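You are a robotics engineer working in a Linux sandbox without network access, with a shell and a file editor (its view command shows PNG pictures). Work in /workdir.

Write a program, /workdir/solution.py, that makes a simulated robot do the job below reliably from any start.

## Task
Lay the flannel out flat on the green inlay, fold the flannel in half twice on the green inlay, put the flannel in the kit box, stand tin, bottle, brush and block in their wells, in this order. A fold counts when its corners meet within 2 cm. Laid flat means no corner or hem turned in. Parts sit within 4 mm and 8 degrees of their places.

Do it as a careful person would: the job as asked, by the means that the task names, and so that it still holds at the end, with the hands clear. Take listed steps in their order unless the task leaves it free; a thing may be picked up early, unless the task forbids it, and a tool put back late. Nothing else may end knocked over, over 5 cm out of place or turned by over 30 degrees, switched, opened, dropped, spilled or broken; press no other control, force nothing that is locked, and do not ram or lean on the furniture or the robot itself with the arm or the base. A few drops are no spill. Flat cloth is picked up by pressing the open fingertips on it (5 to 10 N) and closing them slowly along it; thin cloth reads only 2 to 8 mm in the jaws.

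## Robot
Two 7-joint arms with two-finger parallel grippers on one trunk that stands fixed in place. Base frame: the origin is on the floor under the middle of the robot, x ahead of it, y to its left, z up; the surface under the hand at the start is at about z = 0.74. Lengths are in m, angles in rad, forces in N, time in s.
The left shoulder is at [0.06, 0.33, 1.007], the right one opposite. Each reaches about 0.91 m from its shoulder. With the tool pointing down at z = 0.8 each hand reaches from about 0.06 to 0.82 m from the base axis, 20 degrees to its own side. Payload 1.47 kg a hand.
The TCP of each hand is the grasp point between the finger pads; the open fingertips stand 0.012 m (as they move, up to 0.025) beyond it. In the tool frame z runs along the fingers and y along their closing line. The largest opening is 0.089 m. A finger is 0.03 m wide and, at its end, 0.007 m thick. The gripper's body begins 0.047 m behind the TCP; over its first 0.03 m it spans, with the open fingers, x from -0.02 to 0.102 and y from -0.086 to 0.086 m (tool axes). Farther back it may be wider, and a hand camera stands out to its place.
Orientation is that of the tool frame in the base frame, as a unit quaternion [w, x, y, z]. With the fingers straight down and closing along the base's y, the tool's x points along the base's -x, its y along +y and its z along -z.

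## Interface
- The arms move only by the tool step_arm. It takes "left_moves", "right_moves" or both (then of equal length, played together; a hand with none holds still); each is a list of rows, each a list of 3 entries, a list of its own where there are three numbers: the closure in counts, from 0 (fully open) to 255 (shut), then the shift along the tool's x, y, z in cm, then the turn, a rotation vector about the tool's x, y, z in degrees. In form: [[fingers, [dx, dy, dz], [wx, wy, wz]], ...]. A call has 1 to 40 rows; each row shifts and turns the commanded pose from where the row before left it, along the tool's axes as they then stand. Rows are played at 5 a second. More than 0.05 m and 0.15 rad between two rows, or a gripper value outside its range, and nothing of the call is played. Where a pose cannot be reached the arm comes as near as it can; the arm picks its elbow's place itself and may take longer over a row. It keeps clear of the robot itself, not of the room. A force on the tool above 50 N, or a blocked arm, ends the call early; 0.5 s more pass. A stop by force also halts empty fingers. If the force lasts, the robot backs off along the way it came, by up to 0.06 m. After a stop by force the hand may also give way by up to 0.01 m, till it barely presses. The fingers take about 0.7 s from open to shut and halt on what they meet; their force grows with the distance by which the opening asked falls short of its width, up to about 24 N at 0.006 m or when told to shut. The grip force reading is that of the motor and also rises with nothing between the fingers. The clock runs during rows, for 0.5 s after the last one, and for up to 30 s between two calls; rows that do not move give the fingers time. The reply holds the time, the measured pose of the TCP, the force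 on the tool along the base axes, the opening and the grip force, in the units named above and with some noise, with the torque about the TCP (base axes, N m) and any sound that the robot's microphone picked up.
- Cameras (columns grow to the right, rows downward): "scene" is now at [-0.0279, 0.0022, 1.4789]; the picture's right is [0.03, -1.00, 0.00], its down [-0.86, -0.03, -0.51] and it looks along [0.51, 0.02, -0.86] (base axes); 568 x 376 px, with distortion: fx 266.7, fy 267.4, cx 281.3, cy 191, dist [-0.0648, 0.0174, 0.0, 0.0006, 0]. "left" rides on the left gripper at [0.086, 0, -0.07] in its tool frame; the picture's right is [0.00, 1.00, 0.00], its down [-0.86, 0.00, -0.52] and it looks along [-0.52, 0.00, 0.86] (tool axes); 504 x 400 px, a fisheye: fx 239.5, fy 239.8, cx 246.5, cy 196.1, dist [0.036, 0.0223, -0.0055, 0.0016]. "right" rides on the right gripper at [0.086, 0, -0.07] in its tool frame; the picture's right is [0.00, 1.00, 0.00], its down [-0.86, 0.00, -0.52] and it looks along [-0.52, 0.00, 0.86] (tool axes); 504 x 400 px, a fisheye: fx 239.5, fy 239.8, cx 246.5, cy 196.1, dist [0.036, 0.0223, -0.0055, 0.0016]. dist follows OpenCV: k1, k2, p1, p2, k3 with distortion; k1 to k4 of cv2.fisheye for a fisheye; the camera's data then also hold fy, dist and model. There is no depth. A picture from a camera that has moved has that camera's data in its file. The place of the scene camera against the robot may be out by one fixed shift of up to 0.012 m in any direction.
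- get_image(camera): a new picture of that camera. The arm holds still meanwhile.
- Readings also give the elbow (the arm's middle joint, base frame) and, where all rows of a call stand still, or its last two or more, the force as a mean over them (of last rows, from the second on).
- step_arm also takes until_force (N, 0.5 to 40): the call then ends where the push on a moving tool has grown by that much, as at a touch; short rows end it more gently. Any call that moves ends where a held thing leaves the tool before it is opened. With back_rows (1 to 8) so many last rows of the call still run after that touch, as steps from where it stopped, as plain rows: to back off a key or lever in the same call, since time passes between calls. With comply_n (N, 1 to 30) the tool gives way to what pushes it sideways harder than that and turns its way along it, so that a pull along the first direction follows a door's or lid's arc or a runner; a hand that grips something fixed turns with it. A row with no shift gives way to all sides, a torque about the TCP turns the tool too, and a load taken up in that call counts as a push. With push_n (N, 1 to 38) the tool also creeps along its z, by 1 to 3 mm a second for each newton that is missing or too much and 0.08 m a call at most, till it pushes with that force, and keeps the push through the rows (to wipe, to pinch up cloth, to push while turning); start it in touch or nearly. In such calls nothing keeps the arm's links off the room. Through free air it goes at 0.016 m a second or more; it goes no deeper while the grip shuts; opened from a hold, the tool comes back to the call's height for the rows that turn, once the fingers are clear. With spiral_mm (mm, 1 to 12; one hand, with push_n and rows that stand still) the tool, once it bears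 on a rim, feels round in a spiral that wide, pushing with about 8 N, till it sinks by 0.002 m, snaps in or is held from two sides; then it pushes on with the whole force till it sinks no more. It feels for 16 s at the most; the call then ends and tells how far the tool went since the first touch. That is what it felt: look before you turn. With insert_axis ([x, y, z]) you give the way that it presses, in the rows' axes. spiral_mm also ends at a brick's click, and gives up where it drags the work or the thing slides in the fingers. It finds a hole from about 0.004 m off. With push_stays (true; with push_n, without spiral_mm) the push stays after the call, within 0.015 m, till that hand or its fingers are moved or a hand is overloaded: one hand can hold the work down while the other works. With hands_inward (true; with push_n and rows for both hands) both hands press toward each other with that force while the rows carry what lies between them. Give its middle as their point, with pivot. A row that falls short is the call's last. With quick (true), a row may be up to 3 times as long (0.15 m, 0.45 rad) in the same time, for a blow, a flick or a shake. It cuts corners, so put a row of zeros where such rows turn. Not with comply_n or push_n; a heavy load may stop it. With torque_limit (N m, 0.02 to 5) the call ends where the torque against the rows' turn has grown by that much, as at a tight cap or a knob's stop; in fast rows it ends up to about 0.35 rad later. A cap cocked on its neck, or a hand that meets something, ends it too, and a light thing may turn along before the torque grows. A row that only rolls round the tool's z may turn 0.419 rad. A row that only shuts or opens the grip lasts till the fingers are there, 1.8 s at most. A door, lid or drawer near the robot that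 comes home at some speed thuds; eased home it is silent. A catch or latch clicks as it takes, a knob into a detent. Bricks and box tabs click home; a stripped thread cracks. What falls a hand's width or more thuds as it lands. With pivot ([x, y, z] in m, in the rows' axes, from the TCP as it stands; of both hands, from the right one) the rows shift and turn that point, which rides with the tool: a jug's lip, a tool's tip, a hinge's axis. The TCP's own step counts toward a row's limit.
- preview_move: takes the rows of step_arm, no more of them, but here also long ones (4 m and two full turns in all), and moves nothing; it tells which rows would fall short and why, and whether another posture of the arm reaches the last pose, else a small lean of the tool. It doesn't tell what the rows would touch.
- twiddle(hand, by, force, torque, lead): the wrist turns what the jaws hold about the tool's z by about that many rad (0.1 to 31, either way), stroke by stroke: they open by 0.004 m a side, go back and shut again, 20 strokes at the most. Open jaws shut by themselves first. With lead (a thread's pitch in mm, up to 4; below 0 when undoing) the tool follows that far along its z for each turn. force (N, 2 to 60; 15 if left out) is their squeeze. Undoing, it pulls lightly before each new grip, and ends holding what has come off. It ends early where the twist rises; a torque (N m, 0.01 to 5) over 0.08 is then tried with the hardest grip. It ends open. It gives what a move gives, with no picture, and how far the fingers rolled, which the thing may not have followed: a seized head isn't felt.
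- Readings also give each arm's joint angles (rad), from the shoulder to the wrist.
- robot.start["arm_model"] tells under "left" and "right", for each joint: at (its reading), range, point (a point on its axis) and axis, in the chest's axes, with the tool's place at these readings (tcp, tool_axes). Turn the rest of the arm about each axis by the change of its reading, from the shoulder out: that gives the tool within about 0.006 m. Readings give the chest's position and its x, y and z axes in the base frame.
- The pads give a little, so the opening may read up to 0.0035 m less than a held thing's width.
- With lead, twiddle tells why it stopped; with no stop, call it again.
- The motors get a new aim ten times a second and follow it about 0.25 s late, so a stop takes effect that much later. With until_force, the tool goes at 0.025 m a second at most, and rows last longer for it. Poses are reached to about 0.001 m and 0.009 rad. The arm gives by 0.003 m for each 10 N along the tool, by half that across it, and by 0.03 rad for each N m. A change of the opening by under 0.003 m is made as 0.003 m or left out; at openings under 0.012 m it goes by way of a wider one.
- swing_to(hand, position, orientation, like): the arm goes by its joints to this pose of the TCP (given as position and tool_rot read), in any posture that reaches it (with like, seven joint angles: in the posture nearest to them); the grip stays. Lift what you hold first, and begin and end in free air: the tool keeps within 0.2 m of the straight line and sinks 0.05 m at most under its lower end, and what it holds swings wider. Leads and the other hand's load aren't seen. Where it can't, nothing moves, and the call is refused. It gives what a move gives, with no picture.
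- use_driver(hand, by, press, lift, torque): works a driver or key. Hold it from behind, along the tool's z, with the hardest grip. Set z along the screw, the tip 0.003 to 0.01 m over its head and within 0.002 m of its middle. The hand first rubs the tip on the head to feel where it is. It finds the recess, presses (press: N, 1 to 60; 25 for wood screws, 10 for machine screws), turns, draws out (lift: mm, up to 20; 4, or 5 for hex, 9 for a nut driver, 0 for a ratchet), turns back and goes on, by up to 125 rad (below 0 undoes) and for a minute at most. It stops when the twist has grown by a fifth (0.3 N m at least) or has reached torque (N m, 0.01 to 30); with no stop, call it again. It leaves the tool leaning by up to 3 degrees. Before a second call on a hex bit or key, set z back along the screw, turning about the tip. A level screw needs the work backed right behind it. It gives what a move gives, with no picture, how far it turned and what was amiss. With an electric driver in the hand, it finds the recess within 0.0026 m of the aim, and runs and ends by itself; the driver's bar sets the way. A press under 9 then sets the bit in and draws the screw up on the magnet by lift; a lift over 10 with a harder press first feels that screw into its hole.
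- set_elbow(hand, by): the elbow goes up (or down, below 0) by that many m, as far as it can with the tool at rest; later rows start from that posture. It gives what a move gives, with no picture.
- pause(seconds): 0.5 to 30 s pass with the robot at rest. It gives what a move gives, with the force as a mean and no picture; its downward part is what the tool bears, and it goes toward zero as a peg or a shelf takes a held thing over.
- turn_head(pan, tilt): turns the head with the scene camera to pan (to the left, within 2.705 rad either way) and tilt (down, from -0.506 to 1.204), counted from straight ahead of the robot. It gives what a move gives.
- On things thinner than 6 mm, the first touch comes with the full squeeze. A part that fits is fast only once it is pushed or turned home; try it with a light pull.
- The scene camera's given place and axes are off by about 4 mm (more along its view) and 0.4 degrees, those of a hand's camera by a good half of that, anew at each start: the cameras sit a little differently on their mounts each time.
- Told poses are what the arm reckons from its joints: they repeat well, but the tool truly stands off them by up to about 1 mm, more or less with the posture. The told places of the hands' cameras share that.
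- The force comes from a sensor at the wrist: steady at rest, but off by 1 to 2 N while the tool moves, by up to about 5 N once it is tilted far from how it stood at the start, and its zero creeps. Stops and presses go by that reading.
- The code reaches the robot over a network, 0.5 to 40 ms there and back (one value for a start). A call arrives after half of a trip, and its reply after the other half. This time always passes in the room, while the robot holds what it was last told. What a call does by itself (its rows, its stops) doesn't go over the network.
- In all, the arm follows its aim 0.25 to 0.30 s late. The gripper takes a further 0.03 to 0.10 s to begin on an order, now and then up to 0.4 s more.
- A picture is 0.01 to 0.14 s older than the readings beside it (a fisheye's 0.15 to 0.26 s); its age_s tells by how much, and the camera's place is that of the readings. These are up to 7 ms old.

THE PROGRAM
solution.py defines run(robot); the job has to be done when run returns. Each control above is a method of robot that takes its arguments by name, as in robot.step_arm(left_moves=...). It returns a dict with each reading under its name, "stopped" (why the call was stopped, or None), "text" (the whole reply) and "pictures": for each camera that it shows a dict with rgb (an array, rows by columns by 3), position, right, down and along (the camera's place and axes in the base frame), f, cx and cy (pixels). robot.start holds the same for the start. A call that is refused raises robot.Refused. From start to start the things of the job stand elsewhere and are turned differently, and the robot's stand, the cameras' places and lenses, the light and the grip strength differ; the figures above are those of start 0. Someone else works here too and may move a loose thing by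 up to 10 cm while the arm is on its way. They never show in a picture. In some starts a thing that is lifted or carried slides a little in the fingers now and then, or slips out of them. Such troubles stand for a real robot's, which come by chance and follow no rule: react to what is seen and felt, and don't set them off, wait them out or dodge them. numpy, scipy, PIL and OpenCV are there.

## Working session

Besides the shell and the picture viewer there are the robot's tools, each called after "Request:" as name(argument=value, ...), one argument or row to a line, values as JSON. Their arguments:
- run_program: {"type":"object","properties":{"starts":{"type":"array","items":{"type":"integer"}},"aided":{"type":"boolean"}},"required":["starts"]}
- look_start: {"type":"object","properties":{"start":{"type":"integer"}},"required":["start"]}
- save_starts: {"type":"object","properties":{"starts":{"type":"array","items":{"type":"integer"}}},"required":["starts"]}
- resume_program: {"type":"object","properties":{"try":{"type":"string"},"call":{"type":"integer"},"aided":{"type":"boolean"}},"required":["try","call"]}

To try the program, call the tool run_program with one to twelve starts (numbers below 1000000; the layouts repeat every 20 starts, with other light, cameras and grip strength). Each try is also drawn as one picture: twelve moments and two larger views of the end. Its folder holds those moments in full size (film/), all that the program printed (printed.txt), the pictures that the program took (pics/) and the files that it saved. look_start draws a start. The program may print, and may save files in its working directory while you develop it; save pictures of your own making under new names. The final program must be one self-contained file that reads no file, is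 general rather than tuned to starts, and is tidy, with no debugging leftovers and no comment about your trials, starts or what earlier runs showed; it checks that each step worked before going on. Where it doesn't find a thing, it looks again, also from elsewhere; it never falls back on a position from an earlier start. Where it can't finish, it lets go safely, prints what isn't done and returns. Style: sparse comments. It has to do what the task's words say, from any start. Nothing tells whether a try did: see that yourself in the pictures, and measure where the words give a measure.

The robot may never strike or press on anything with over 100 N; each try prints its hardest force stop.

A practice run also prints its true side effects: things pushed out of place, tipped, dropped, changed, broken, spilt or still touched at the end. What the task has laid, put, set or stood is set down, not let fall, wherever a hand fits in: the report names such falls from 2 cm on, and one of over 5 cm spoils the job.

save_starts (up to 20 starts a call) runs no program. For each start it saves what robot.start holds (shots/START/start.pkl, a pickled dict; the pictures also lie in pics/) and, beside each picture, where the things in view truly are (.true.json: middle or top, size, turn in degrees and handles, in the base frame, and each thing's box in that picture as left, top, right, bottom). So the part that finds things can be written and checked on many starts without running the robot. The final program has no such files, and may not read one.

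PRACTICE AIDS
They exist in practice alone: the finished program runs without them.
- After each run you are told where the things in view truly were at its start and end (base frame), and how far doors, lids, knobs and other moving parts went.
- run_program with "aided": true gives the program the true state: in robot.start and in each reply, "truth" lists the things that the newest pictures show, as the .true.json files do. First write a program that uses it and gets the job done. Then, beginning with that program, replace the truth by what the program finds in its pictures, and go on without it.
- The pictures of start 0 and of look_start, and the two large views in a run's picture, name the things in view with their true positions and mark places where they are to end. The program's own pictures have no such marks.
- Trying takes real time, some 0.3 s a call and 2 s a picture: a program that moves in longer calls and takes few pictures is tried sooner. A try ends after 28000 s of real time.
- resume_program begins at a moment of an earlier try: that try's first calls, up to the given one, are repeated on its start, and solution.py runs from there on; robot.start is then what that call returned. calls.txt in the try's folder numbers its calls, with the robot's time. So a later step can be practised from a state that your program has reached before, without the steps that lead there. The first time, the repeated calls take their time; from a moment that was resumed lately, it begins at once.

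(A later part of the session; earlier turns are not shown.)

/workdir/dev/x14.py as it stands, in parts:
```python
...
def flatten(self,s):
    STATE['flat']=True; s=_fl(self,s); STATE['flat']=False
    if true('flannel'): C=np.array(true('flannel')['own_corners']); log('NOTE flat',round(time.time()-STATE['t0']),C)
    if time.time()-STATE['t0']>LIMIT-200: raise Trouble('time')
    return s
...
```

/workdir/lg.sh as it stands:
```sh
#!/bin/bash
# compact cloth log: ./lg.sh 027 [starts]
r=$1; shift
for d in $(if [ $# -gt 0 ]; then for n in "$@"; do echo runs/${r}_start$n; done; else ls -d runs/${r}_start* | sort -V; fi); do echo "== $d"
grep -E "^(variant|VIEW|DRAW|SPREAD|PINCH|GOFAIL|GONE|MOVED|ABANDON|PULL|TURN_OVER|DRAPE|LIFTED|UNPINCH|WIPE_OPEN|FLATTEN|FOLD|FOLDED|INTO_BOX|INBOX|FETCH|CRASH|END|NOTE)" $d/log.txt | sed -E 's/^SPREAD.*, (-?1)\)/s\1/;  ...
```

```bash
cd /workdir; cat src/80_pincers.py
```

```text
TIP = 0.025
PINCH, WIDE, WIDEST = 0.04, 0.062, 0.0866
ONE_LAYER, TWO_LAYERS = 0.0012, 0.0031
CLOSING = [PINCH, PINCH, PINCH, 0.031, 0.022, 0.0135, 0, 0]
OPENING = [0, 0, 0.014, 0.022, 0.03, 0.038, 0.046, 0.046]
SQUARING = [0.048, 0.048, *np.linspace(0.048, 0.02, 9), 0.02]


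def loosening(opening):
    return [0] * 7 + [*np.linspace(0.014, opening, 9), opening, opening]


def low_edge(R):
    """Where along their width leaning fingertips bear on the table."""
    return -0.015 * float(np.clip(12 * R[2, 0], -1, 1))


class Hold:
    """Two pinches on the flannel, and how the hands stand to the line from the right one to the left one."""

    def __init__(self, poses, apart=0.0):
        self.apart = apart
        self.edge = {h: low_edge(R) for h, (_, R) in poses.items()}
        left, right = ((poses[h][0] + poses[h][1] @ (self.edge[h], 0, TIP))[:2] for h in HANDS)
        self.mid, self.angle, self.span = (left + right) / 2, bearing(left - right), norm(left - right)
        self.turn = {h: aim_of(R)[0] - self.angle for h, (_, R) in poses.items()}


class Pincers:
    """Pinches cloth up, carries it and lets it go, with one hand or both."""

    def __init__(self, scene):
        self.scene, self.table, self.rig = scene, scene.table, scene.rig

    def pose(self, hand, xy, z, heading, lean=(0.0, 0.0), edge=None):
        """The tool pose with the fingertips at a height over a place; near the table both are equally high."""
        def place(R):
            x = low_edge(R) if edge is None else edge
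            return at(xy, self.table.z + z + 0.015 * abs(R[2, 0]) + x * R[2, 0]) - R @ (x, 0, TIP)

        if z < 0.02:
            try:
                return self.rig.reach(hand, place, heading, lean, toward(heading))
            except Unreachable:
                pass
        p, R = self.rig.reach(hand, place, heading, lean)
        if z < 0.005 and abs(R[2, 1]) > 0.11:
            raise Unreachable
        return p, R

    def pair(self, hold, mid, z, angle, roll=0.0, sway=0.0):
        """Both hands' poses in a hold, their wrists leaning ahead by roll and to the left by sway."""
        e = toward(angle)
        return {h: self.pose(h, mid + SIDES[h] * e * hold.span / 2, z, angle + hold.turn[h],
                             roll * across(e) - (SIDES[h] * hold.apart + sway) * e, hold.edge[h]) for h in HANDS}

    def glide(self, hold, start, end, sway=0.0):
        """Stages between two stations (middle, height, angle, roll) of a hold."""
        steps = end[0] - start[0], end[1] - start[1], wrap(end[2] - start[2]), end[3] - start[3]
        n = int(max(norm(steps[0]) / 0.1, abs(steps[1]) / 0.12, abs(steps[2]) / 11)) + 1
        return [self.pair(hold, *(old + u * step for old, step in zip(start, steps)), sway) for u in np.arange(1, n + 1) / n]

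    def hoist(self, hold, path):
        """Stages that lift the cloth and take it to the first station of a path."""
        up = (hold.mid, 0.17, hold.angle, 0.0)
        return [self.pair(hold, hold.mid, 0.09, hold.angle), self.pair(hold, *up), *self.glide(hold, up, path[0])]

    def along(self, hold, path):
        return [self.pair(hold, *station) for station in path]

    def choose(self, paths, pinches=(None,), apart=0.0, widest=None):
        """The first path that the hands can follow from one of some pinches (None: the present one), and its number."""
        margins = [0.006] if any(pinches) else [0.002, -0.006]
        for margin, path, (k, pinch) in itertools.product(margins, paths, enumerate(pinches)):
            hold = Hold(pinch or self.poses(), apart)
            try:
                stages = self.hoist(hold, path) + self.along(hold, path)
                if widest:
                    hold.span = widest
                    stages[-len(path):] = self.along(hold, path)
            except Unreachable:
                continue
            if self.feasible(stages, pinch, margin):
                return path, k
        return None, None

    def poses(self):
        return {h: (self.rig.place(h), self.rig.axes(h)) for h in HANDS}

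    def raised(self, poses, height, opening=None):
        return {h: (p + UP * height, R, opening) for h, (p, R) in poses.items()}

    def ways(self, stages):
        return {h: [stage[h] for stage in stages] for h in stages[0]}

    def clearance(self, hand, q, opening):
        points, radii = self.rig.balls(hand, q, opening)
        return np.min(self.scene.distance(points[2:]) - radii[2:])

    def feasible(self, stages, start=None, margin=0.006):
        """Whether the arms can go through the stages, from where they are or from some poses."""
        if start and not self.fits(start):
            return False
        q = {h: self.rig.joints(h) for h in HANDS}
        q.update({h: self.rig.posture(h, *pose) for h, pose in (start or {}).items()})
        if any(joints is None for joints in q.values()):
            return False
        state = start and {h: (*pose, PINCH) for h, pose in {**self.poses(), **start}.items()}
        poses = self.rig.route(self.ways(stages), start=state)
        return self.rig.rehearse(poses, q, self.clearance)[0] > margin

    def holding(self, hands=HANDS):
        return all(self.rig.opening[h] == 0 and self.rig.width(h) > 0.0007 for h in hands)

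    def go(self, stages, step=0.035, **options):
        """Carry the cloth through the stages; tells whether it is still held at their end."""
        if not self.feasible(stages, margin=-0.009):
            return False
        stopped = self.rig.move(self.ways(stages), step, 0.1, **options)
        return not stopped and self.rig.arrived(self.ways(stages)) and self.holding(stages[0])

    def hover(self, poses, opening=PINCH):
        ways = self.ways([self.raised(poses, 0.09, opening)])
        if self.rig.fly(ways, drift=0.3):
            return True
        if len(poses) == 2:
            self.table.park()
            return all(self.rig.fly({h: ways[h]}, drift=0.3) for h in ('right', 'left'))
        return False

    def fits(self, poses):
        """Whether the open fingers stand clear of the box and the things."""
        fingers = finger_balls(PINCH)
        return all(np.min(self.scene.distance(p + fingers[:, :3] @ R.T) - fingers[:, 3]) > 0.012 for p, R in poses.values())

    def press(self, hands, openings, force, staying=None):
        """Keep the fingertips on the table with a force while the jaws move.

        A hand with a direction in staying goes that way by as much as each of its fingers closes.
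        """
        moves = {}
        for hand in hands:
            way = self.rig.axes(hand).T @ at((staying or {}).get(hand, (0, 0)), 0) * 100
            widths = np.maximum(np.r_[self.rig.opening[hand], openings], 0.003)
            shifts = [way * (old - new) / 2 + 100 * UP * (fingertip(old) - fingertip(new)) for old, new in zip(widths, widths[1:])]
            moves[hand + '_moves'] = [[counts(w), shift.tolist(), [0, 0, 0]] for w, shift in zip(openings, shifts)]
            self.rig.opening[hand] = openings[-1]
        self.rig.call('step_arm', push_n=force, **moves)

    def wipe(self, hand, out):
        """Press and open the jaws, so that one finger stays while the other one slides outward."""
        side = np.sign(self.rig.axes(hand)[:2, 1] @ out)
        widths = np.r_[0.014, 0.014, np.linspace(0.014, 0.08, 9), 0.08]
        rows = [[counts(new), [0, 50 * side * (new - old), 100 * (fingertip(old) - fingertip(new))], [0, 0, 0]]
                for old, new in zip(widths, widths[1:])]
        self.rig.opening[hand] = widths[-1]
        self.rig.call('step_arm', push_n=6, **{hand + '_moves': rows})
        self.lift([hand], 0.09)

    def lift(self, hands, height, **options):
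        self.rig.move({h: [(self.rig.place(h) + UP * height, None)] for h in hands}, **options)

    def rise(self, hands, aside=None):
        """Lift the hands off cloth that they pressed, and open them wide if it clings."""
        rig = self.rig
        ways = {h: [(rig.place(h) + at((aside or {}).get(h, (0, 0)), 0.02), None)] for h in hands}
        if aside and rig.move(ways, 0.012, until_force=9):
            rig.grip({h: 0.06 for h in hands}, rest=3)
        self.lift(hands, 0.08)

    def descend(self, poses, opening):
        self.rig.move(self.ways([self.raised(poses, 0.03, opening), self.raised(poses, fingertip(opening) - TIP)]), 0.03)

    def gather(self, tries):
        """Push two layers up into one tall ridge, at one set of poses after the other until the jaws feel both."""
        for poses in tries:
            self.descend(poses, WIDEST)
            self.press(HANDS, [WIDEST] * 3 + [*np.linspace(WIDEST, 0.0135, 9), 0], 10)
            self.lift(HANDS, 0.04, rest=1)
            if min(map(self.rig.width, HANDS)) > 0.0025:
                return True
            self.unpinch(HANDS, widths=loosening(WIDEST))
        return False

    def bunch(self, poses):
        """Push a stack of layers up into a ridge, and shut the jaws on it once they are off the table."""
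        self.descend(poses, WIDE)
        self.press(HANDS, [WIDE, WIDE, *np.linspace(WIDE, 0.024, 6)], 10)
        self.lift(HANDS, 0.008, rest=1)
        now = self.poses()
        self.rig.move(self.ways([self.raised(now, 0.0, 0.0)] + [self.raised(now, 0.03)] * 2))
        if min(map(self.rig.width, HANDS)) > 0.0022:
            return True
        self.unpinch(HANDS, widths=loosening(0.08))
        return False

    def pinch(self, tries, force, taken=None, staying=None):
        """Pinch at one set of poses after the other, until each hand holds cloth and passes the test taken."""
        todo, refusals = list(tries[0]), 0
        for poses in tries:
            poses = {h: poses[h] for h in todo}
            self.descend(poses, PINCH)
            self.press(todo, CLOSING, force, staying)
            self.lift(todo, 0.04, rest=3)
            todo = [h for h in todo if self.rig.width(h) < ONE_LAYER or (taken and not taken(h))]
            if not todo:
                return True
            refused = [h for h in todo if self.holding([h])]
            self.unpinch(refused, staying)
            refusals += bool(refused)
            if refusals > 2:
                break
        return False

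    def unpinch(self, hands, staying=None, widths=OPENING):
        """Put a pinch back and smooth it out."""
        if hands:
            self.lift(hands, self.table.z + TIP + 0.006 - min(self.rig.place(h)[2] for h in hands), step=0.012)
            self.press(hands, widths, 6, staying)
            self.lift(hands, 0.03)

    def release(self, hands=HANDS, onward=(0.0, 0.0)):
        """Open a little and lift the hands away."""
        self.rig.move({h: [(None, None, 0.022), (None, None), (self.rig.place(h) + at(onward, 0.03), None),
                           (self.rig.place(h) + at(onward, 0.1), None)] for h in hands})

    def abandon(self, home):
        """Bring whatever is still held back over the inlay, lower it and let go."""
        rig, z = self.rig, self.table.z
        hands = [h for h in HANDS if self.holding([h])]
        for hand in HANDS:
            if hand not in hands and rig.place(hand)[2] < z + 0.1:
                self.release([hand])
        if not hands:
            return

        def middle():
            return np.mean([rig.place(h) for h in hands], 0)

        def is_down():
            return middle()[2] < z + 0.12 and self.table.on_inlay(middle())

        try:
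            if len(hands) == 2:
                hold = Hold(self.poses(), 15.0 * (norm(rig.place('left') - rig.place('right')) < 0.2))
                high = (hold.mid, 0.3, hold.angle, 0)
                path = [(home + (x, -0.03), height, 90, 0) for x, height in ((-0.14, 0.3), (-0.14, 0.16), (0.0, 0.09), (0.1, 0.015))]
                self.go([self.pair(hold, hold.mid, 0.02, hold.angle)] if is_down() else [
                    self.pair(hold, *high), *self.glide(hold, high, path[0]), *self.along(hold, path)])
            else:
                hand, p = hands[0], middle()
                self.table.park(*set(HANDS) - {hand})
                heading, side = aim_of(rig.axes(hand))[0], np.array([0, SIDES[hand]])
                spots = [(p, 0.02)] if is_down() else [(p, 0.42), (home - 0.1 * side, 0.42), (home + 0.1 * side, 0.03)]
                self.go([{hand: self.pose(hand, xy[:2], height, heading)} for xy, height in spots])
        except Unreachable:
            pass
        if not is_down():
            shifts = [at(xy, z + height) - middle() for xy, height in ((middle(), 0.33), (home, 0.33), (home + (0.05, 0), 0.06))]
            rig.move({h: [(rig.place(h) + shift, None) for shift in shifts] for h in hands}, 0.03)
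        self.release(hands)
```

```bash
cd /workdir; ./lg.sh 065 88 89 90 91 92 93 94 95 | sed -E 's/NOTE flat [0-9]+ \[\[[^P]*\]\]//; s/ \[[0-9]+,[0-9]+\] b/ b/; s/NOTE flat//g; s/NOTE E[0-9]+//g' | cut -c1-230
```

```text
== runs/065_start88
variant 2 
 43 a.31 [232,281,367,21] b71 s29 .3 d [103,163,248,105,263,103]  P [2] D P [2]  
 64 a.70 [299,311,130,360] b7 s5 .68 d [306,303,295,171,446,157]  s-1 P [2,68]  
 78 a.97 [303,316,299,302] b9 s7 .95 d [308,302,306,307,445,420] tuck [3,5,5,10] NOTE mid 3 11 PL 
 90 a.97 [311,312,307,295] b7 s7 .96 d [308,306,305,305,444,422] tuck [5,4,7,6] NOTE side 4 12 PL 
 100 a.99 [314,308,301,312] b6 s6 .97 d [304,309,315,303,444,426] tuck [3,0,4,6] NOTE side -90 10 PL 
 110 a1.00 [310,307,311,312] b3 s4 .97 d [305,308,315,316,448,431] tuck [2,1,2,6] NOTE 136 9 PL 
 122 a1.02 [315,314,312,314] b3 s3 1.0 d [314,315,316,316,448,443] tuck [0,0,2,4] FLATTEN 122   P [2,2]  DRAPE 132 True 
 135 a.52 [156,313,157,318] b5 s3 .51 d [315,7,317,3,320,313]  FOLDED 1 True NOTE gather 141 True [48,48]  DRAPE 144 True 
 150 a.25 [151,158,156,158] b5 s5 .25 d [10,21,9,6,14,13]  NOTE fold2 xy 21 3d 21 [[0,4,5],[9,5,2],[-8,-7,3],[-1,-2,5]] stagger 0.63 
 158 a.25 [150,157,161,151] b5 s4 .24 d [14,17,7,2,9,15]  NOTE jog xy 15 3d 17 [[-2,3,10],[9,2,1],[-4,-6,9],[-3,1,10]] stagger 0.56 NOTE bunch 168 True [0.01,72] NOTE boxmoved 170 False INTO_BOX 173  ABANDON 173 
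 177 a.22 [150,120,159,155] b7 s7 .23 d [8,14,5,13,18,12]  INBOX True [0.089,0.086] NOTE box xy 18 3d 18 [[6,7,9],[6,-1,7],[-7,-5,10],[-5,0,11]] True NOTE items 1594 NOTE topple False END 346 2454 
== runs/065_start89
variant 8 
 43 a.32 [252,220,312,22] b37 s27 .29 d [93,179,213,101,269,57]  GONE left [0.31,0.077] DRAW 45 False ABANDON 45 
 48 a.32 [254,218,309,25] b38 s27 .29 d [93,179,213,101,269,57]  UNPINCH 56 UNPINCH 56 UNPINCH 62 UNPINCH 62 UNPINCH 68 UNPINCH 68 PINCH 68 False [0.0463] DRAW 68 False ABANDON 69 
 72 a.33 [252,251,334,8] b43 s29 .31 d [76,231,224,115,263,39]  P [16] D P [31]  
 92 a.79 [280,313,229,291] b11 s9 .77 d [223,302,298,224,309,409] tuck [73,13,7,6] NOTE side -81 46 PL 
 107 a.79 [271,313,247,274] b8 s9 .76 d [228,305,285,219,314,402] tuck [68,10,5,5] s-1 P [23,23]  
 122 a.88 [309,288,265,304] b15 s12 .85 d [283,301,301,245,383,414] tuck [35,16,6,5] WIPE  
 131 a.89 [305,294,266,304] b7 s10 .87 d [294,301,304,254,399,416] tuck [23,13,8,1] NOTE side -1 27 PL 
 137 a.89 [306,294,266,303] b5 s10 .87 d [294,301,304,254,399,416] tuck [23,13,8,2] P [23,21]  DRAPE 147 True 
 150 a.72 [222,313,221,313] b2 s5 .68 d [132,305,130,311,335,334] tuck [88,92,1,3] WIPE  
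 160 a.72 [222,314,221,312] b3 s5 .68 d [132,305,129,311,334,335] tuck [87,92,1,4] WIPE  
 169 a.72 [312,224,313,220] b4 s5 .68 d [132,304,129,314,337,334] tuck [87,92,3,1] TURN_OVER 169  s-1 P [23,21]  
 184 a.95 [292,305,296,314] b6 s8 .92 d [298,307,308,298,433,424] tuck [4,10,8,4] NOTE side 91 14 PL 
 196 a.97 [307,307,297,310] b3 s9 .95 d [300,304,314,308,438,429] tuck [2,6,2,3] NOTE side -90 12 PL 
 206 a.99 [312,299,311,308] b4 s9 .96 d [312,306,310,311,440,436] tuck [2,9,2,3] NOTE side 94 11 PL 
 216 a.99 [303,310,306,312] b2 s8 .96 d [308,306,316,312,441,437] tuck [3,7,2,4] FLATTEN 216   P [21,21]  DRAPE 225 True 
 228 a.51 [155,313,156,309] b4 s3 .5 d [9,310,1,312,311,311]  FOLDED 1 True UNPINCH 239 UNPINCH 239 NOTE gather 242 True [29,36]  DRAPE 245 True 
 251 a.27 [169,160,157,152] b12 s9 .26 d [9,12,28,17,17,16]  NOTE fold2 xy 28 3d 28 [[0,1,11],[-2,1,2],[-12,-7,1],[13,6,2]] stagger 1.61 
 259 a.26 [161,150,158,155] b2 s4 .26 d [9,9,15,14,18,11]  NOTE jog xy 14 3d 18 [[1,2,17],[-2,-1,9],[-6,-2,1],[8,1,5]] stagger 0.11 NOTE bunch 269 True [6,36] NOTE boxmoved 272 False INTO_BOX 275  ABANDON 275 
 278 a.20 [158,100,149,150] b6 s11 .21 d [11,14,16,11,19,2]  INBOX True [0.088,0.094] NOTE box xy 16 3d 19 [[2,3,20],[2,2,9],[-8,-7,7],[4,3,9]] True NOTE items 2519 END 472 3332 
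== runs/065_start90
variant 6 
 45 a.30 [211,252,364,35] b77 s23 .29 d [107,191,242,70,298,57]  P [21] D P [24]  
 69 a.67 [309,312,115,355] b20 s13 .65 d [306,274,273,160,426,178]  s-1 P [18,24]  ABANDON 80 
 83 a.20 [209,54,160,187] b23 s14 .2 d [178,87,101,118,220,81]  P [28] D P [24]  
 103 a.74 [285,318,201,284] b14 s10 .7 d [197,217,271,304,400,261] tuck [91,10,13,4] s-1 P [21,24]  
 118 a.96 [309,315,291,304] b8 s7 .92 d [283,296,312,304,435,409] tuck [15,1,6,6] NOTE side -90 14 PL 
 128 a.99 [308,309,305,312] b6 s7 .96 d [311,307,311,304,442,430] tuck [5,4,6,7] FLATTEN 128   P [24,21]  DRAPE 137 True 
 140 a.50 [144,316,162,314] b9 s6 .49 d [11,309,28,309,299,319]  FOLDED 1 True NOTE gather 146 True [8,28]  DRAPE 149 True 
 155 a.30 [162,195,206,145] b42 s27 .29 d [110,66,47,22,66,99]  NOTE fold2 xy 110 3d 110 [[18,43,1],[-52,-42,1],[10,-22,8],[24,22,1]] stagger 3.38 P [18] D P [24] D P [63]  
 186 a.79 [285,319,250,258] b24 s27 .76 d [314,269,221,222,402,304] tuck [71,18,6,4] s-1 P [21,24]  ABANDON 198 
 201 a.25 [177,132,214,129] b28 s17 .24 d [171,30,52,161,198,24]  UNPINCH 209 UNPINCH 209 UNPINCH 215 UNPINCH 215 P [24] D UNPINCH 233 UNPINCH 233 UNPINCH 239 UNPINCH 239 P [28] D P [21]  NOTE trouble Trouble('time') ABANDON 255 E
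== runs/065_start91
variant 10 
 45 a.32 [237,235,323,32] b44 s20 .31 d [106,181,220,87,274,40]  P [23] D P [2]  
 66 a.77 [304,314,178,328] b13 s11 .75 d [312,295,276,162,438,224] tuck [125,6,9,0] s-1 P [2,2]  
 80 a.95 [294,299,305,310] b12 s10 .94 d [299,306,305,306,440,420] tuck [4,10,8,11] WIPE  
 90 a.96 [298,299,305,310] b6 s8 .94 d [308,307,305,306,439,427] tuck [3,9,4,7] NOTE side -89 11 PL 
 102 a.97 [308,296,303,311] b5 s8 .94 d [310,307,304,314,443,430] tuck [1,8,4,7] NOTE side 3 12 PL 
 114 a.98 [305,304,307,308] b4 s10 .96 d [308,306,315,311,445,431] tuck [0,11,3,5] NOTE 138 6 PL 
 127 a.99 [309,303,309,310] b3 s11 .97 d [311,309,315,314,445,438] tuck [0,11,3,5] FLATTEN 127   P [2,2]  DRAPE 136 True 
 139 a.52 [157,312,155,320] b8 s5 .51 d [314,10,315,8,321,308]  FOLDED 1 True NOTE gather 145 True [36,92]  DRAPE 148 True 
 154 a.27 [168,171,155,148] b10 s9 .26 d [12,14,19,11,15,18]  NOTE fold2 xy 18 3d 19 [[0,-1,12],[8,3,4],[-5,8,1],[-4,-10,8]] stagger 1.32 
 162 a.26 [165,155,149,163] b8 s6 .26 d [13,16,16,10,10,14]  NOTE jog xy 16 3d 16 [[0,0,16],[8,-1,6],[-4,8,11],[-3,-8,10]] stagger 0.78 
 170 a.26 [159,155,151,160] b9 s7 .26 d [14,16,16,11,12,12]  NOTE jog xy 16 3d 16 [[-1,0,19],[7,-2,8],[-4,9,12],[-4,-7,11]] stagger 0.36 NOTE bunch 180 True [49,36] NOTE boxmoved 182 False INTO_BOX 185  ABANDON 185 
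 189 a.24 [179,165,150,129] b16 s14 .24 d [21,13,28,18,26,32]  INBOX True [0.106,0.094] NOTE box xy 32 3d 32 [[8,-8,18],[6,12,11],[-7,11,9],[-7,-16,12]] True NOTE items 1600 NOTE topple True END 399 2587 
== runs/065_start92
variant 4 
 45 a.32 [220,281,353,1] b70 s25 .3 d [90,184,233,117,274,107]  P [2] D P [2]  
 66 a.66 [298,310,113,365] b9 s7 .64 d [304,289,276,185,432,138]  s-1 P [16,24]  
 80 a.97 [293,303,319,312] b25 s19 .93 d [303,308,263,263,442,352] tuck [57,8,4,7] WIPE  
 89 a.97 [293,302,319,313] b26 s20 .93 d [303,308,259,262,442,348] tuck [60,7,4,8] SPREAD None P [92,16]  DRAPE 99 True 
 102 a.72 [313,224,311,216] b4 s4 .68 d [306,147,303,129,342,326] tuck [82,73,6,5] WIPE  
 111 a.71 [313,223,310,216] b4 s4 .68 d [306,147,306,132,342,330] tuck [83,74,5,0] WIPE  
 121 a.71 [313,224,311,215] b4 s4 .68 d [306,147,309,132,345,330] tuck [83,73,4,1] TURN_OVER 121  s-1 P [2,24]  
 136 a1.01 [312,306,316,311] b6 s6 .97 d [313,308,307,305,444,428] tuck [3,3,2,3] NOTE 44 9 PL 
 146 a1.03 [317,315,317,312] b4 s3 .99 d [316,314,313,314,444,446] tuck [1,0,2,1] FLATTEN 146   P [2,2]  DRAPE 155 True 
 158 a.53 [157,319,159,321] b4 s3 .51 d [317,8,315,5,318,314]  FOLDED 1 True NOTE gather 164 True [84,44]  DRAPE 167 True 
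 173 a.29 [152,162,189,171] b22 s15 .28 d [28,38,41,24,65,6]  NOTE fold2 xy 65 3d 65 [[-21,-19,8],[-1,-1,1],[28,23,3],[-5,-2,5]] stagger 3.08 
 181 a.29 [154,161,186,171] b19 s13 .28 d [24,38,41,19,61,6]  NOTE jog xy 61 3d 61 [[-20,-16,8],[-1,-3,1],[28,21,3],[-5,-4,5]] stagger 2.71 
 189 a.29 [157,162,181,168] b16 s11 .28 d [22,38,40,18,58,6]  NOTE jog xy 58 3d 58 [[-20,-14,9],[-2,-4,1],[27,20,3],[-6,-3,6]] stagger 2.22 
 197 a.29 [158,161,178,165] b15 s11 .28 d [22,35,38,18,55,6]  NOTE jog xy 55 3d 55 [[-20,-12,9],[-1,-4,1],[26,18,1],[-5,-3,5]] stagger 2.11 P [24] D P [16] D P [28] NOTE None ABANDON 224 
 230 a.24 [109,275,221,186] b95 s27 .24 d [197,24,165,11,175,187]  UNPINCH 238 UNPINCH 238 UNPINCH 244 UNPINCH 244 P [24] D P [2] D P [24]  
 274 a.74 [264,309,201,310] b9 s22 .72 d [279,176,311,251,422,283] tuck [82,33,3,2] s-1 P [16,24]  
 289 a.95 [311,307,296,302] b20 s15 .91 d [292,273,295,308,439,384] tuck [29,3,6,6] WIPE  
 298 a.96 [309,307,300,302] b8 s7 .92 d [303,294,295,308,439,408] tuck [8,2,5,6] NOTE side -90 10 PL NOTE trouble Trouble('time') ABANDON 305 END 306 3033 
== runs/065_start93
variant 3 
 40 a.30 [191,283,382,38] b99 s26 .28 d [105,185,243,54,290,62]  P [23] D P [19] D P [23]  
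 73 a.59 [171,294,212,310] b30 s21 .56 d [219,63,313,104,273,273]  s-1 P [23,23]  
 88 a.92 [305,315,273,295] b8 s14 .89 d [314,301,296,286,434,411] tuck [5,5,18,6] NOTE side 92 23 PL 
 103 a.93 [301,316,289,287] b8 s20 .9 d [313,300,289,308,438,417] tuck [5,3,23,9] NOTE side -172 17 PL 
 116 a.97 [305,306,307,305] b8 s13 .95 d [309,298,311,309,444,423] tuck [3,4,7,14] NOTE 141 5 PL 
 132 a.98 [304,310,309,302] b6 s15 .95 d [312,299,314,311,444,430] tuck [3,4,7,16] NOTE side -173 9 PL 
 145 a.98 [305,308,309,303] b6 s13 .95 d [312,299,313,310,444,428] tuck [4,4,4,13] NOTE 142 5 PL 
 161 a.99 [304,311,313,303] b6 s13 .96 d [314,301,315,314,444,434] tuck [3,4,3,13] s1 P [23,19]  
 178 a.96 [299,306,307,305] b6 s10 .94 d [299,294,316,310,438,423] tuck [2,6,1,13] NOTE side -88 11 PL 
 191 a.98 [311,307,303,304] b4 s9 .95 d [302,309,314,307,437,434] tuck [4,4,2,13] FLATTEN 191   P [19,19]  DRAPE 200 True 
 203 a.50 [152,305,155,320] b11 s7 .5 d [313,15,315,7,321,307]  FOLDED 1 True NOTE gather 209 True [34,27]  DRAPE 212 True 
 218 a.27 [166,173,159,151] b12 s9 .27 d [25,8,9,16,19,17]  NOTE fold2 xy 25 3d 25 [[-8,-11,4],[1,12,3],[3,4,3],[6,-4,1]] stagger 1.46 
 226 a.26 [158,166,157,152] b10 s8 .26 d [19,13,15,17,15,16]  NOTE jog xy 19 3d 19 [[-9,-7,1],[1,10,4],[-1,0,12],[8,-3,1]] stagger 0.85 
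 234 a.26 [163,158,152,151] b11 s8 .26 d [17,15,17,17,11,17]  NOTE jog xy 17 3d 17 [[-7,-6,8],[-1,10,5],[-3,0,16],[9,-4,4]] stagger 0.62 NOTE bunch 245 True [49,42] NOTE boxmoved 248 False INTO_BOX 251  ABANDON 251 
 254 a.22 [164,105,160,164] b12 s7 .23 d [15,6,10,14,10,13]  INBOX True [0.094,0.081] NOTE box xy 15 3d 15 [[-5,-7,10],[-2,8,8],[-2,2,9],[8,-1,8]] True NOTE items 2208 END 417 2979 
== runs/065_start94
variant 5 
 43 a.28 [233,186,278,40] b35 s26 .26 d [126,154,211,101,277,64]  P [21] D P [21] D P [23]  
 76 a.28 [336,117,121,218] b27 s20 .26 d [125,187,229,89,310,45]  UNPINCH 84 UNPINCH 84 UNPINCH 90 UNPINCH 90 UNPINCH 96 UNPINCH 96 PINCH 96 False [0.0465] DRAW 96 False ABANDON 97 
 100 a.30 [279,130,212,211] b62 s32 .28 d [105,198,243,61,303,46]  UNPINCH 108 UNPINCH 108 P [28] D UNPINCH 124 UNPINCH 124 P [28] D P [39]  
 146 a.33 [251,228,91,396] b37 s21 .33 d [186,282,287,156,432,44]  P [21] D P [23]  
 167 a.67 [276,295,146,345] b7 s13 .63 d [274,265,305,142,217,416]  s-1 P [28,23]  
 182 a.86 [329,304,250,276] b20 s21 .83 d [264,262,293,286,391,389] tuck [17,33,11,28] WIPE  
 191 a.86 [327,303,251,277] b19 s21 .83 d [264,262,300,293,391,399] tuck [18,33,11,18] WIPE  
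 200 a.87 [328,303,252,278] b19 s22 .82 d [264,262,299,292,391,397] tuck [18,32,10,19] WIPE  
 209 a.87 [325,299,255,280] b12 s23 .83 d [280,262,299,294,404,397] tuck [7,34,10,17] SPREAD None P [21,21]  DRAPE 219 True 
 222 a.71 [222,305,220,316] b6 s5 .67 d [310,145,308,140,343,338] tuck [77,73,6,4] WIPE  
 231 a.71 [223,304,219,315] b8 s5 .67 d [311,145,306,141,343,337] tuck [77,73,6,2] WIPE  
 241 a.71 [223,306,219,314] b6 s5 .67 d [311,145,306,141,343,337] tuck [77,74,4,3] TURN_OVER 241  s-1 P [21,23]  
 256 a.95 [285,314,306,305] b9 s7 .91 d [306,303,310,282,430,419] tuck [4,8,1,2] NOTE side -93 17 PL 
 268 a1.00 [317,314,299,309] b5 s4 .97 d [310,301,309,314,440,433] tuck [2,3,2,1] NOTE side 89 11 PL 
 278 a1.01 [309,310,311,313] b4 s3 .97 d [313,310,309,310,444,435] tuck [1,1,3,1] NOTE 133 8 PL 
 290 a1.03 [312,315,316,313] b3 s3 .98 d [314,313,315,314,444,445] tuck [0,1,2,0] FLATTEN 290   NOTE trouble Trouble('time') ABANDON 290 END 291 2955 
== runs/065_start95
variant 1 
 40 a.29 [179,282,385,52] b110 s27 .27 d [102,186,237,65,289,61]  P [21] D P [21]  
 61 a.71 [303,299,155,347] b31 s23 .69 d [266,260,269,171,440,152] tuck [130,5,58,1] s-1 P [15,21]  
 75 a.95 [302,308,305,298] b30 s22 .92 d [265,260,305,306,442,353] tuck [3,10,64,4] WIPE  
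 84 a.95 [300,310,307,297] b30 s22 .92 d [264,259,305,306,442,351] tuck [2,11,64,4] s1 P [21,21]  
 102 a.98 [309,316,308,297] b8 s9 .95 d [314,302,305,303,441,425] tuck [2,9,5,3] NOTE side 2 12 PL 
 115 a1.00 [311,313,310,304] b7 s12 .97 d [314,302,317,306,445,431] tuck [1,13,6,2] NOTE 135 5 PL 
 128 a1.01 [313,314,313,305] b8 s11 .98 d [314,306,317,312,445,438] tuck [1,13,5,0] FLATTEN 128   P [21,21]  DRAPE 138 True 
 141 a.51 [314,153,315,159] b10 s8 .5 d [314,5,316,3,317,313]  FOLDED 1 True NOTE gather 147 True [4,29]  DRAPE 150 True 
 156 a.27 [157,157,167,160] b8 s5 .26 d [14,22,8,7,14,17]  NOTE fold2 xy 22 3d 22 [[1,3,10],[11,6,1],[-9,-5,3],[-2,-4,7]] stagger 1.11 
 164 a.26 [158,151,160,159] b3 s7 .25 d [17,22,10,6,15,16]  NOTE jog xy 20 3d 22 [[0,5,15],[9,3,1],[-8,-7,10],[-1,-1,13]] stagger 0.33 NOTE bunch 174 True [4,36] NOTE boxmoved 176 False INTO_BOX 179  ABANDON 179 
 182 a.22 [112,173,158,149] b11 s7 .22 d [72,71,11,17,26,65]  INBOX True [0.105,0.097] NOTE box xy 72 3d 72 [[9,22,13],[11,-50,11],[-16,16,12],[-5,13,12]] True NOTE items 1654 END 301 2253 
```

```bash
cd /workdir; cat dev/x14.py; cat dev/h3.py; cat dev/pv.py; cat /tmp/ib.py; ls runs/065_start87 runs/065_start87/pics | head -80
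```

```text
V=variant(); LIMIT=3000
_ov=Flannel.overview
def overview(self,*a,**k):
    if STATE.get('flat') and time.time()-STATE['t0']>LIMIT: raise Trouble('time')
    return _ov(self,*a,**k)
Flannel.overview=overview
_fl=Flannel.flatten
def flatten(self,s):
    STATE['flat']=True; s=_fl(self,s); STATE['flat']=False
    if true('flannel'): C=np.array(true('flannel')['own_corners']); log('NOTE flat',round(time.time()-STATE['t0']),C)
    if time.time()-STATE['t0']>LIMIT-200: raise Trouble('time')
    return s
Flannel.flatten=flatten
wrapm(Pincers,'choose',lambda s,p,paths,pinches=(None,),*a:list(pinches)==[None] and log('NOTE',p[0] and ('E%d'%(p[0][0][3]) if p[0][0][3] else 'flat')))
wrapm(Pincers,'gather',lambda s,r,t:log('NOTE gather',STATE['n'],r,[s.rig.width(h) for h in HANDS]))
wrapm(Scene,'box_moved',lambda s,r,*a:log('NOTE boxmoved',STATE['n'],r),'bm')
def spread_mm():
    f=true('flannel')
    if not f: return ''
    C=np.array(f['own_corners']); return 'xy %.0f 3d %.0f'%tuple(1e3*max(norm((a-b)[:k]) for a in C for b in C) for k in(2,3)),np.round(1e3*(C-C.mean(0)*(1,1,0)-(0,0,.74))).astype(int).tolist()
wrapm(Flannel,'fold_twice',lambda s,r,*a:log('NOTE fold2',*spread_mm(),'stagger %.2f'%s.stagger(r)))
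wrapm(Flannel,'square_up',lambda s,r,*a:log('NOTE jog',*spread_mm(),'stagger %.2f'%s.stagger(r)))
wrapm(Flannel,'is_in_box',lambda s,r,*a:log('NOTE box',*spread_mm(),r))
_pa=Flannel.put_away
def put_away(self):
    log('variant',V); save_state(self.scene)
    try: _pa(self)
    except Trouble as e:
        log('NOTE trouble',repr(e)); STATE['flat']=False; self.hands.abandon(self.home); raise
    log('NOTE items',round(time.time()-STATE['t0']))
Flannel.put_away=put_away
_stow=Stower.stow
def stow(self,kind):
    if time.time()-STATE['t0']>LIMIT+200: raise Trouble('time')
    return _stow(self,kind)
Stower.stow=stow
wrapm(Pincers,'bunch',lambda s,r,t:log('NOTE bunch',STATE['n'],r,[s.rig.width(h) for h in HANDS]))
_sa=Stower.stow_all
def stow_all(self):
    if V%2==0 and time.time()-STATE['t0']<LIMIT-600:
        self.table.park('left'); self.scene.survey(NAMES); th=self.scene.inspect(KINDS[0]); plan=self.plan_lay(th); log('NOTE topple',bool(plan))
        if plan and self.pick(th,*plan[0]):
            held=self.in_hand(th); self.carry(held,plan[1],0.0); self.set_down(held)
    return _sa(self)
Stower.stow_all=stow_all
def qs(s):
    q=Quad(s); return 'area %.2f sides %s diag %s blunt %.0f stray %.0f'%(s.area/SIDE**2,np.round(q.sides*1e3).astype(int).tolist(),np.round(q.diagonals*1e3).astype(int).tolist(),q.blunt*1e3,q.stray*1e3)
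def tc():
    f=true('flannel')
    if not f: return ''
    C=np.array(f['own_corners']); D=np.round(1e3*np.array([norm(C[i]-C[j]) for i,j in((0,1),(1,2),(2,3),(3,0),(0,2),(1,3))])).astype(int).tolist()
    return '| open %s d %s'%(f['lies_open'],D)
def tuck(s):
    f=true('flannel')
    if not f or s.area<0.7*SIDE**2: return ''
    q=Quad(s); C=np.array(f['own_corners'])[:,:2]; k=q.facing(toward(0))
    return 'tuck FR,FL,NL,NR %s'%[int(1e3*np.linalg.norm(C-q.corners[(k+i)%4],axis=1).min()) for i in range(4)]
wrapm(Flannel,'overview',lambda s,r,*a:log('VIEW',STATE['n'],qs(r),tc(),tuck(r)),'over')
wrapm(Flannel,'closer',lambda s,r,sh,h,tip:r[1] is None and log('GONE',h,tip),'close')
wrapm(Flannel,'unmoved',lambda s,r,*a:r or log('MOVED'),'hover')
wrapm(Flannel,'draw_out',lambda s,r,*a:(STATE.update(tag='cone'),log('DRAW',STATE['n'],r)))
wrapm(Flannel,'plan_spread',lambda s,r,*a:log('SPREAD',r and (np.round(r[0]['left'],2).tolist(),np.round(r[0]['right'],2).tolist(),[round(x) for x in r[2].values()],r[3])))
wrapm(Flannel,'hang_and_lay',lambda s,r,*a:log('LAID',STATE['n'],r,round(norm(np.subtract(*s.let_go_at)),3) if r else ''))
for nm in('pull','wipe_open','turn_over','fetch','flatten','drape','into_box'): wrapm(Flannel,nm,lambda s,r,*a,nm=nm:log(nm.upper(),STATE['n'],r if isinstance(r,bool) else ''))
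wrapm(Flannel,'is_folded',lambda s,r,sh,k:k==1 and r and log('FOLDED',k,r))
wrapm(Flannel,'is_in_box',lambda s,r,sh:log('INBOX',r,np.abs(s.scene.box.local(sh.line)-Box.BAY).max(0)))
wrapm(Pincers,'abandon',lambda s,r,*a:log('ABANDON',STATE['n']))
wrapm(Pincers,'pinch',lambda s,r,t,*a:log('PINCH',STATE['n'],r,[s.rig.width(h) for h in t[0]]))
wrapm(Pincers,'go',lambda s,r,*a:r or log('GOFAIL',STATE['n'],[s.rig.width(h) for h in HANDS]))
wrapm(Table,'fit_mounts',lambda *a:0); STATE['tag']='cal'
_run=run
def run(robot):
    STATE['truth']=robot.start.get('truth')
    try: _run(robot)
    except Exception:
        import traceback; log('CRASH',traceback.format_exc()); print('crash')
    log('END',STATE['n'],round(time.time()-STATE['t0']))
wrapm(Pincers,'unpinch',lambda s,r,h,*a:h and log('UNPINCH',STATE['n']))
wrapm(Pincers,'unpinch',lambda s,r,h,*a:h and log('UNPINCH',STATE['n']))
_press=Pincers.press
def press(self,hands,op,*a,**k):
    _press(self,hands,op,*a,**k)
Pincers.press=press
_pull=Flannel.pull
def pull(self,shape,spots,slide):
    m=spots.mean(0)-shape.mid; e=unit(spots[0]-spots[1]); kind='side' if norm(m)>0.06 else 'diag' if norm(spots[0]-spots[1])>0.31 else 'mid'
    log('NOTE',kind,round(bearing(m)) if kind=='side' else round(bearing(e))%180,round(slide*1e3)); return _pull(self,shape,spots,slide)
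Flannel.pull=pull
exec(open('/workdir/dev/off.py').read())
# raw pictures of a run: pv.py glob cols scale tags...
ims=[];lb=[]
for d0 in sum([sorted(glob.glob('runs/'+g)) for g in sys.argv[1].split(',')],[]):
  for f in sorted(glob.glob(d0+'/p0*.pkl')+glob.glob(d0+'/p[1-9]*.pkl')):
    tag=f.split('_')[-1][:-4]
    if tag not in sys.argv[4:]: continue
    d=pickle.load(open(f,'rb')); i=d['pic']['rgb'][...,::-1].copy(); cam=Cam(d['pic'])
    x=[x for x in d['truth'] or [] if x['name']=='flannel']
    if x and (d['cam']=='scene' or tag=='over'):
        c=cam.project(np.array(x[0]['centre'],float)); h=70 if d['cam']=='scene' else 120
        M=np.float32([[200/h,0,200-c[0]*200/h],[0,200/h,200-c[1]*200/h]]); i=cv2.warpAffine(i,M,(504,400),flags=cv2.INTER_CUBIC)
    else: M=np.float32([[1,0,0],[0,1,0]])
    if x:
        for k,p in enumerate(x[0]['own_corners']):
            q=(M@np.r_[cam.project(np.array(p,float)),1]).astype(int).tolist(); cv2.circle(i,q,3,(0,0,255),1); cv2.putText(i,str(k),(q[0]+4,q[1]+4),0,0.45,(255,0,0))
    ims.append(cv2.resize(i,None,fx=float(sys.argv[3]),fy=float(sys.argv[3]),interpolation=cv2.INTER_AREA)); lb.append(d0[5:8]+'/'+d0.split('start')[-1]+' '+f.split('/')[-1][1:-4])
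sheet(ims,int(sys.argv[2]),'/tmp/a.png',lb,1)
exec(open('/workdir/dev/off.py').read())
ims=[];lb=[]
for run in sorted(glob.glob('runs/062_*')):
    L=open(run+'/log.txt').read().split('\n')
    for i,l in enumerate(L):
        if l.startswith('INBOX'):
            v=[x for x in L[:i] if x.startswith('VIEW')]; n=int(v[-1].split()[1]); n0=int(v[-2].split()[1])
            t,rd=saved(run); c=rd(n); s=Shape(t.grid,cloth_plan(t,c,0.012)[0])
            box=Box(*pickle.load(open(run+'/state.pkl','rb'))['box']); bay=box.world(Box.BAY)
            a=wrap(box.yaw-85,90)+85; on=toward(a-90); u=(s.line-bay)@on; w=(s.line-bay)@across(on)
            print(run,round(box.yaw),round(a),'onward',np.round(1e3*np.r_[u.min(),u.max()]),'across',np.round(1e3*np.r_[w.min(),w.max()]),'top',c.fl['top_z'],v[-2][:80])
            g=Grid(bay-0.16,bay+0.16,0.0008); im=plan_img(g,c,0.752)
            for k,q in enumerate(c.C): cv2.circle(im,ppx(g,q),3,(0,0,255),1)
            ims.append(im); lb.append(run[5:])
sheet(ims,3,'/tmp/a.png',lb,1)
runs/065_start87:
calls.txt
film
film.png
log.txt
p003_cal.pkl
p005_cal.pkl
p007_cal.pkl
p009_cal.pkl
p011_cal.pkl
p013_cal.pkl
p015_cal.pkl
p018_cal.pkl
p020_cal.pkl
p022_cal.pkl
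p024_cal.pkl
p026_cal.pkl
p028_cal.pkl
p030_cal.pkl
p033_survey.pkl
p035_survey.pkl
p037_survey.pkl
p040_over.pkl
p042_close.pkl
p049_cone.pkl
p051_close.pkl
p061_over.pkl
p063_close.pkl
p064_close.pkl
p075_over.pkl
p079_hover.pkl
p080_hover.pkl
p087_over.pkl
p091_hover.pkl
p092_hover.pkl
p100_over.pkl
p103_over.pkl
p105_hover.pkl
p106_hover.pkl
p115_over.pkl
p117_hover.pkl
p118_hover.pkl
p136_over.pkl
p139_over.pkl
p141_hover.pkl
p142_hover.pkl
p148_bm.pkl
p154_over.pkl
p167_over.pkl
p169_close.pkl
p175_cone.pkl
p179_close.pkl
p186_cone.pkl
p188_close.pkl
p197_over.pkl
p200_over.pkl
p202_close.pkl
p208_cone.pkl
p213_close.pkl
p220_cone.pkl
p222_close.pkl
p230_over.pkl
p233_over.pkl
p235_close.pkl
p242_cone.pkl
p247_close.pkl
p254_cone.pkl
p256_close.pkl
pics
printed.txt
solution.py
state.pkl

runs/065_start87/pics:
000_left.json
000_left.png
000_right.json
000_right.png
000_scene.json
000_scene.png
```

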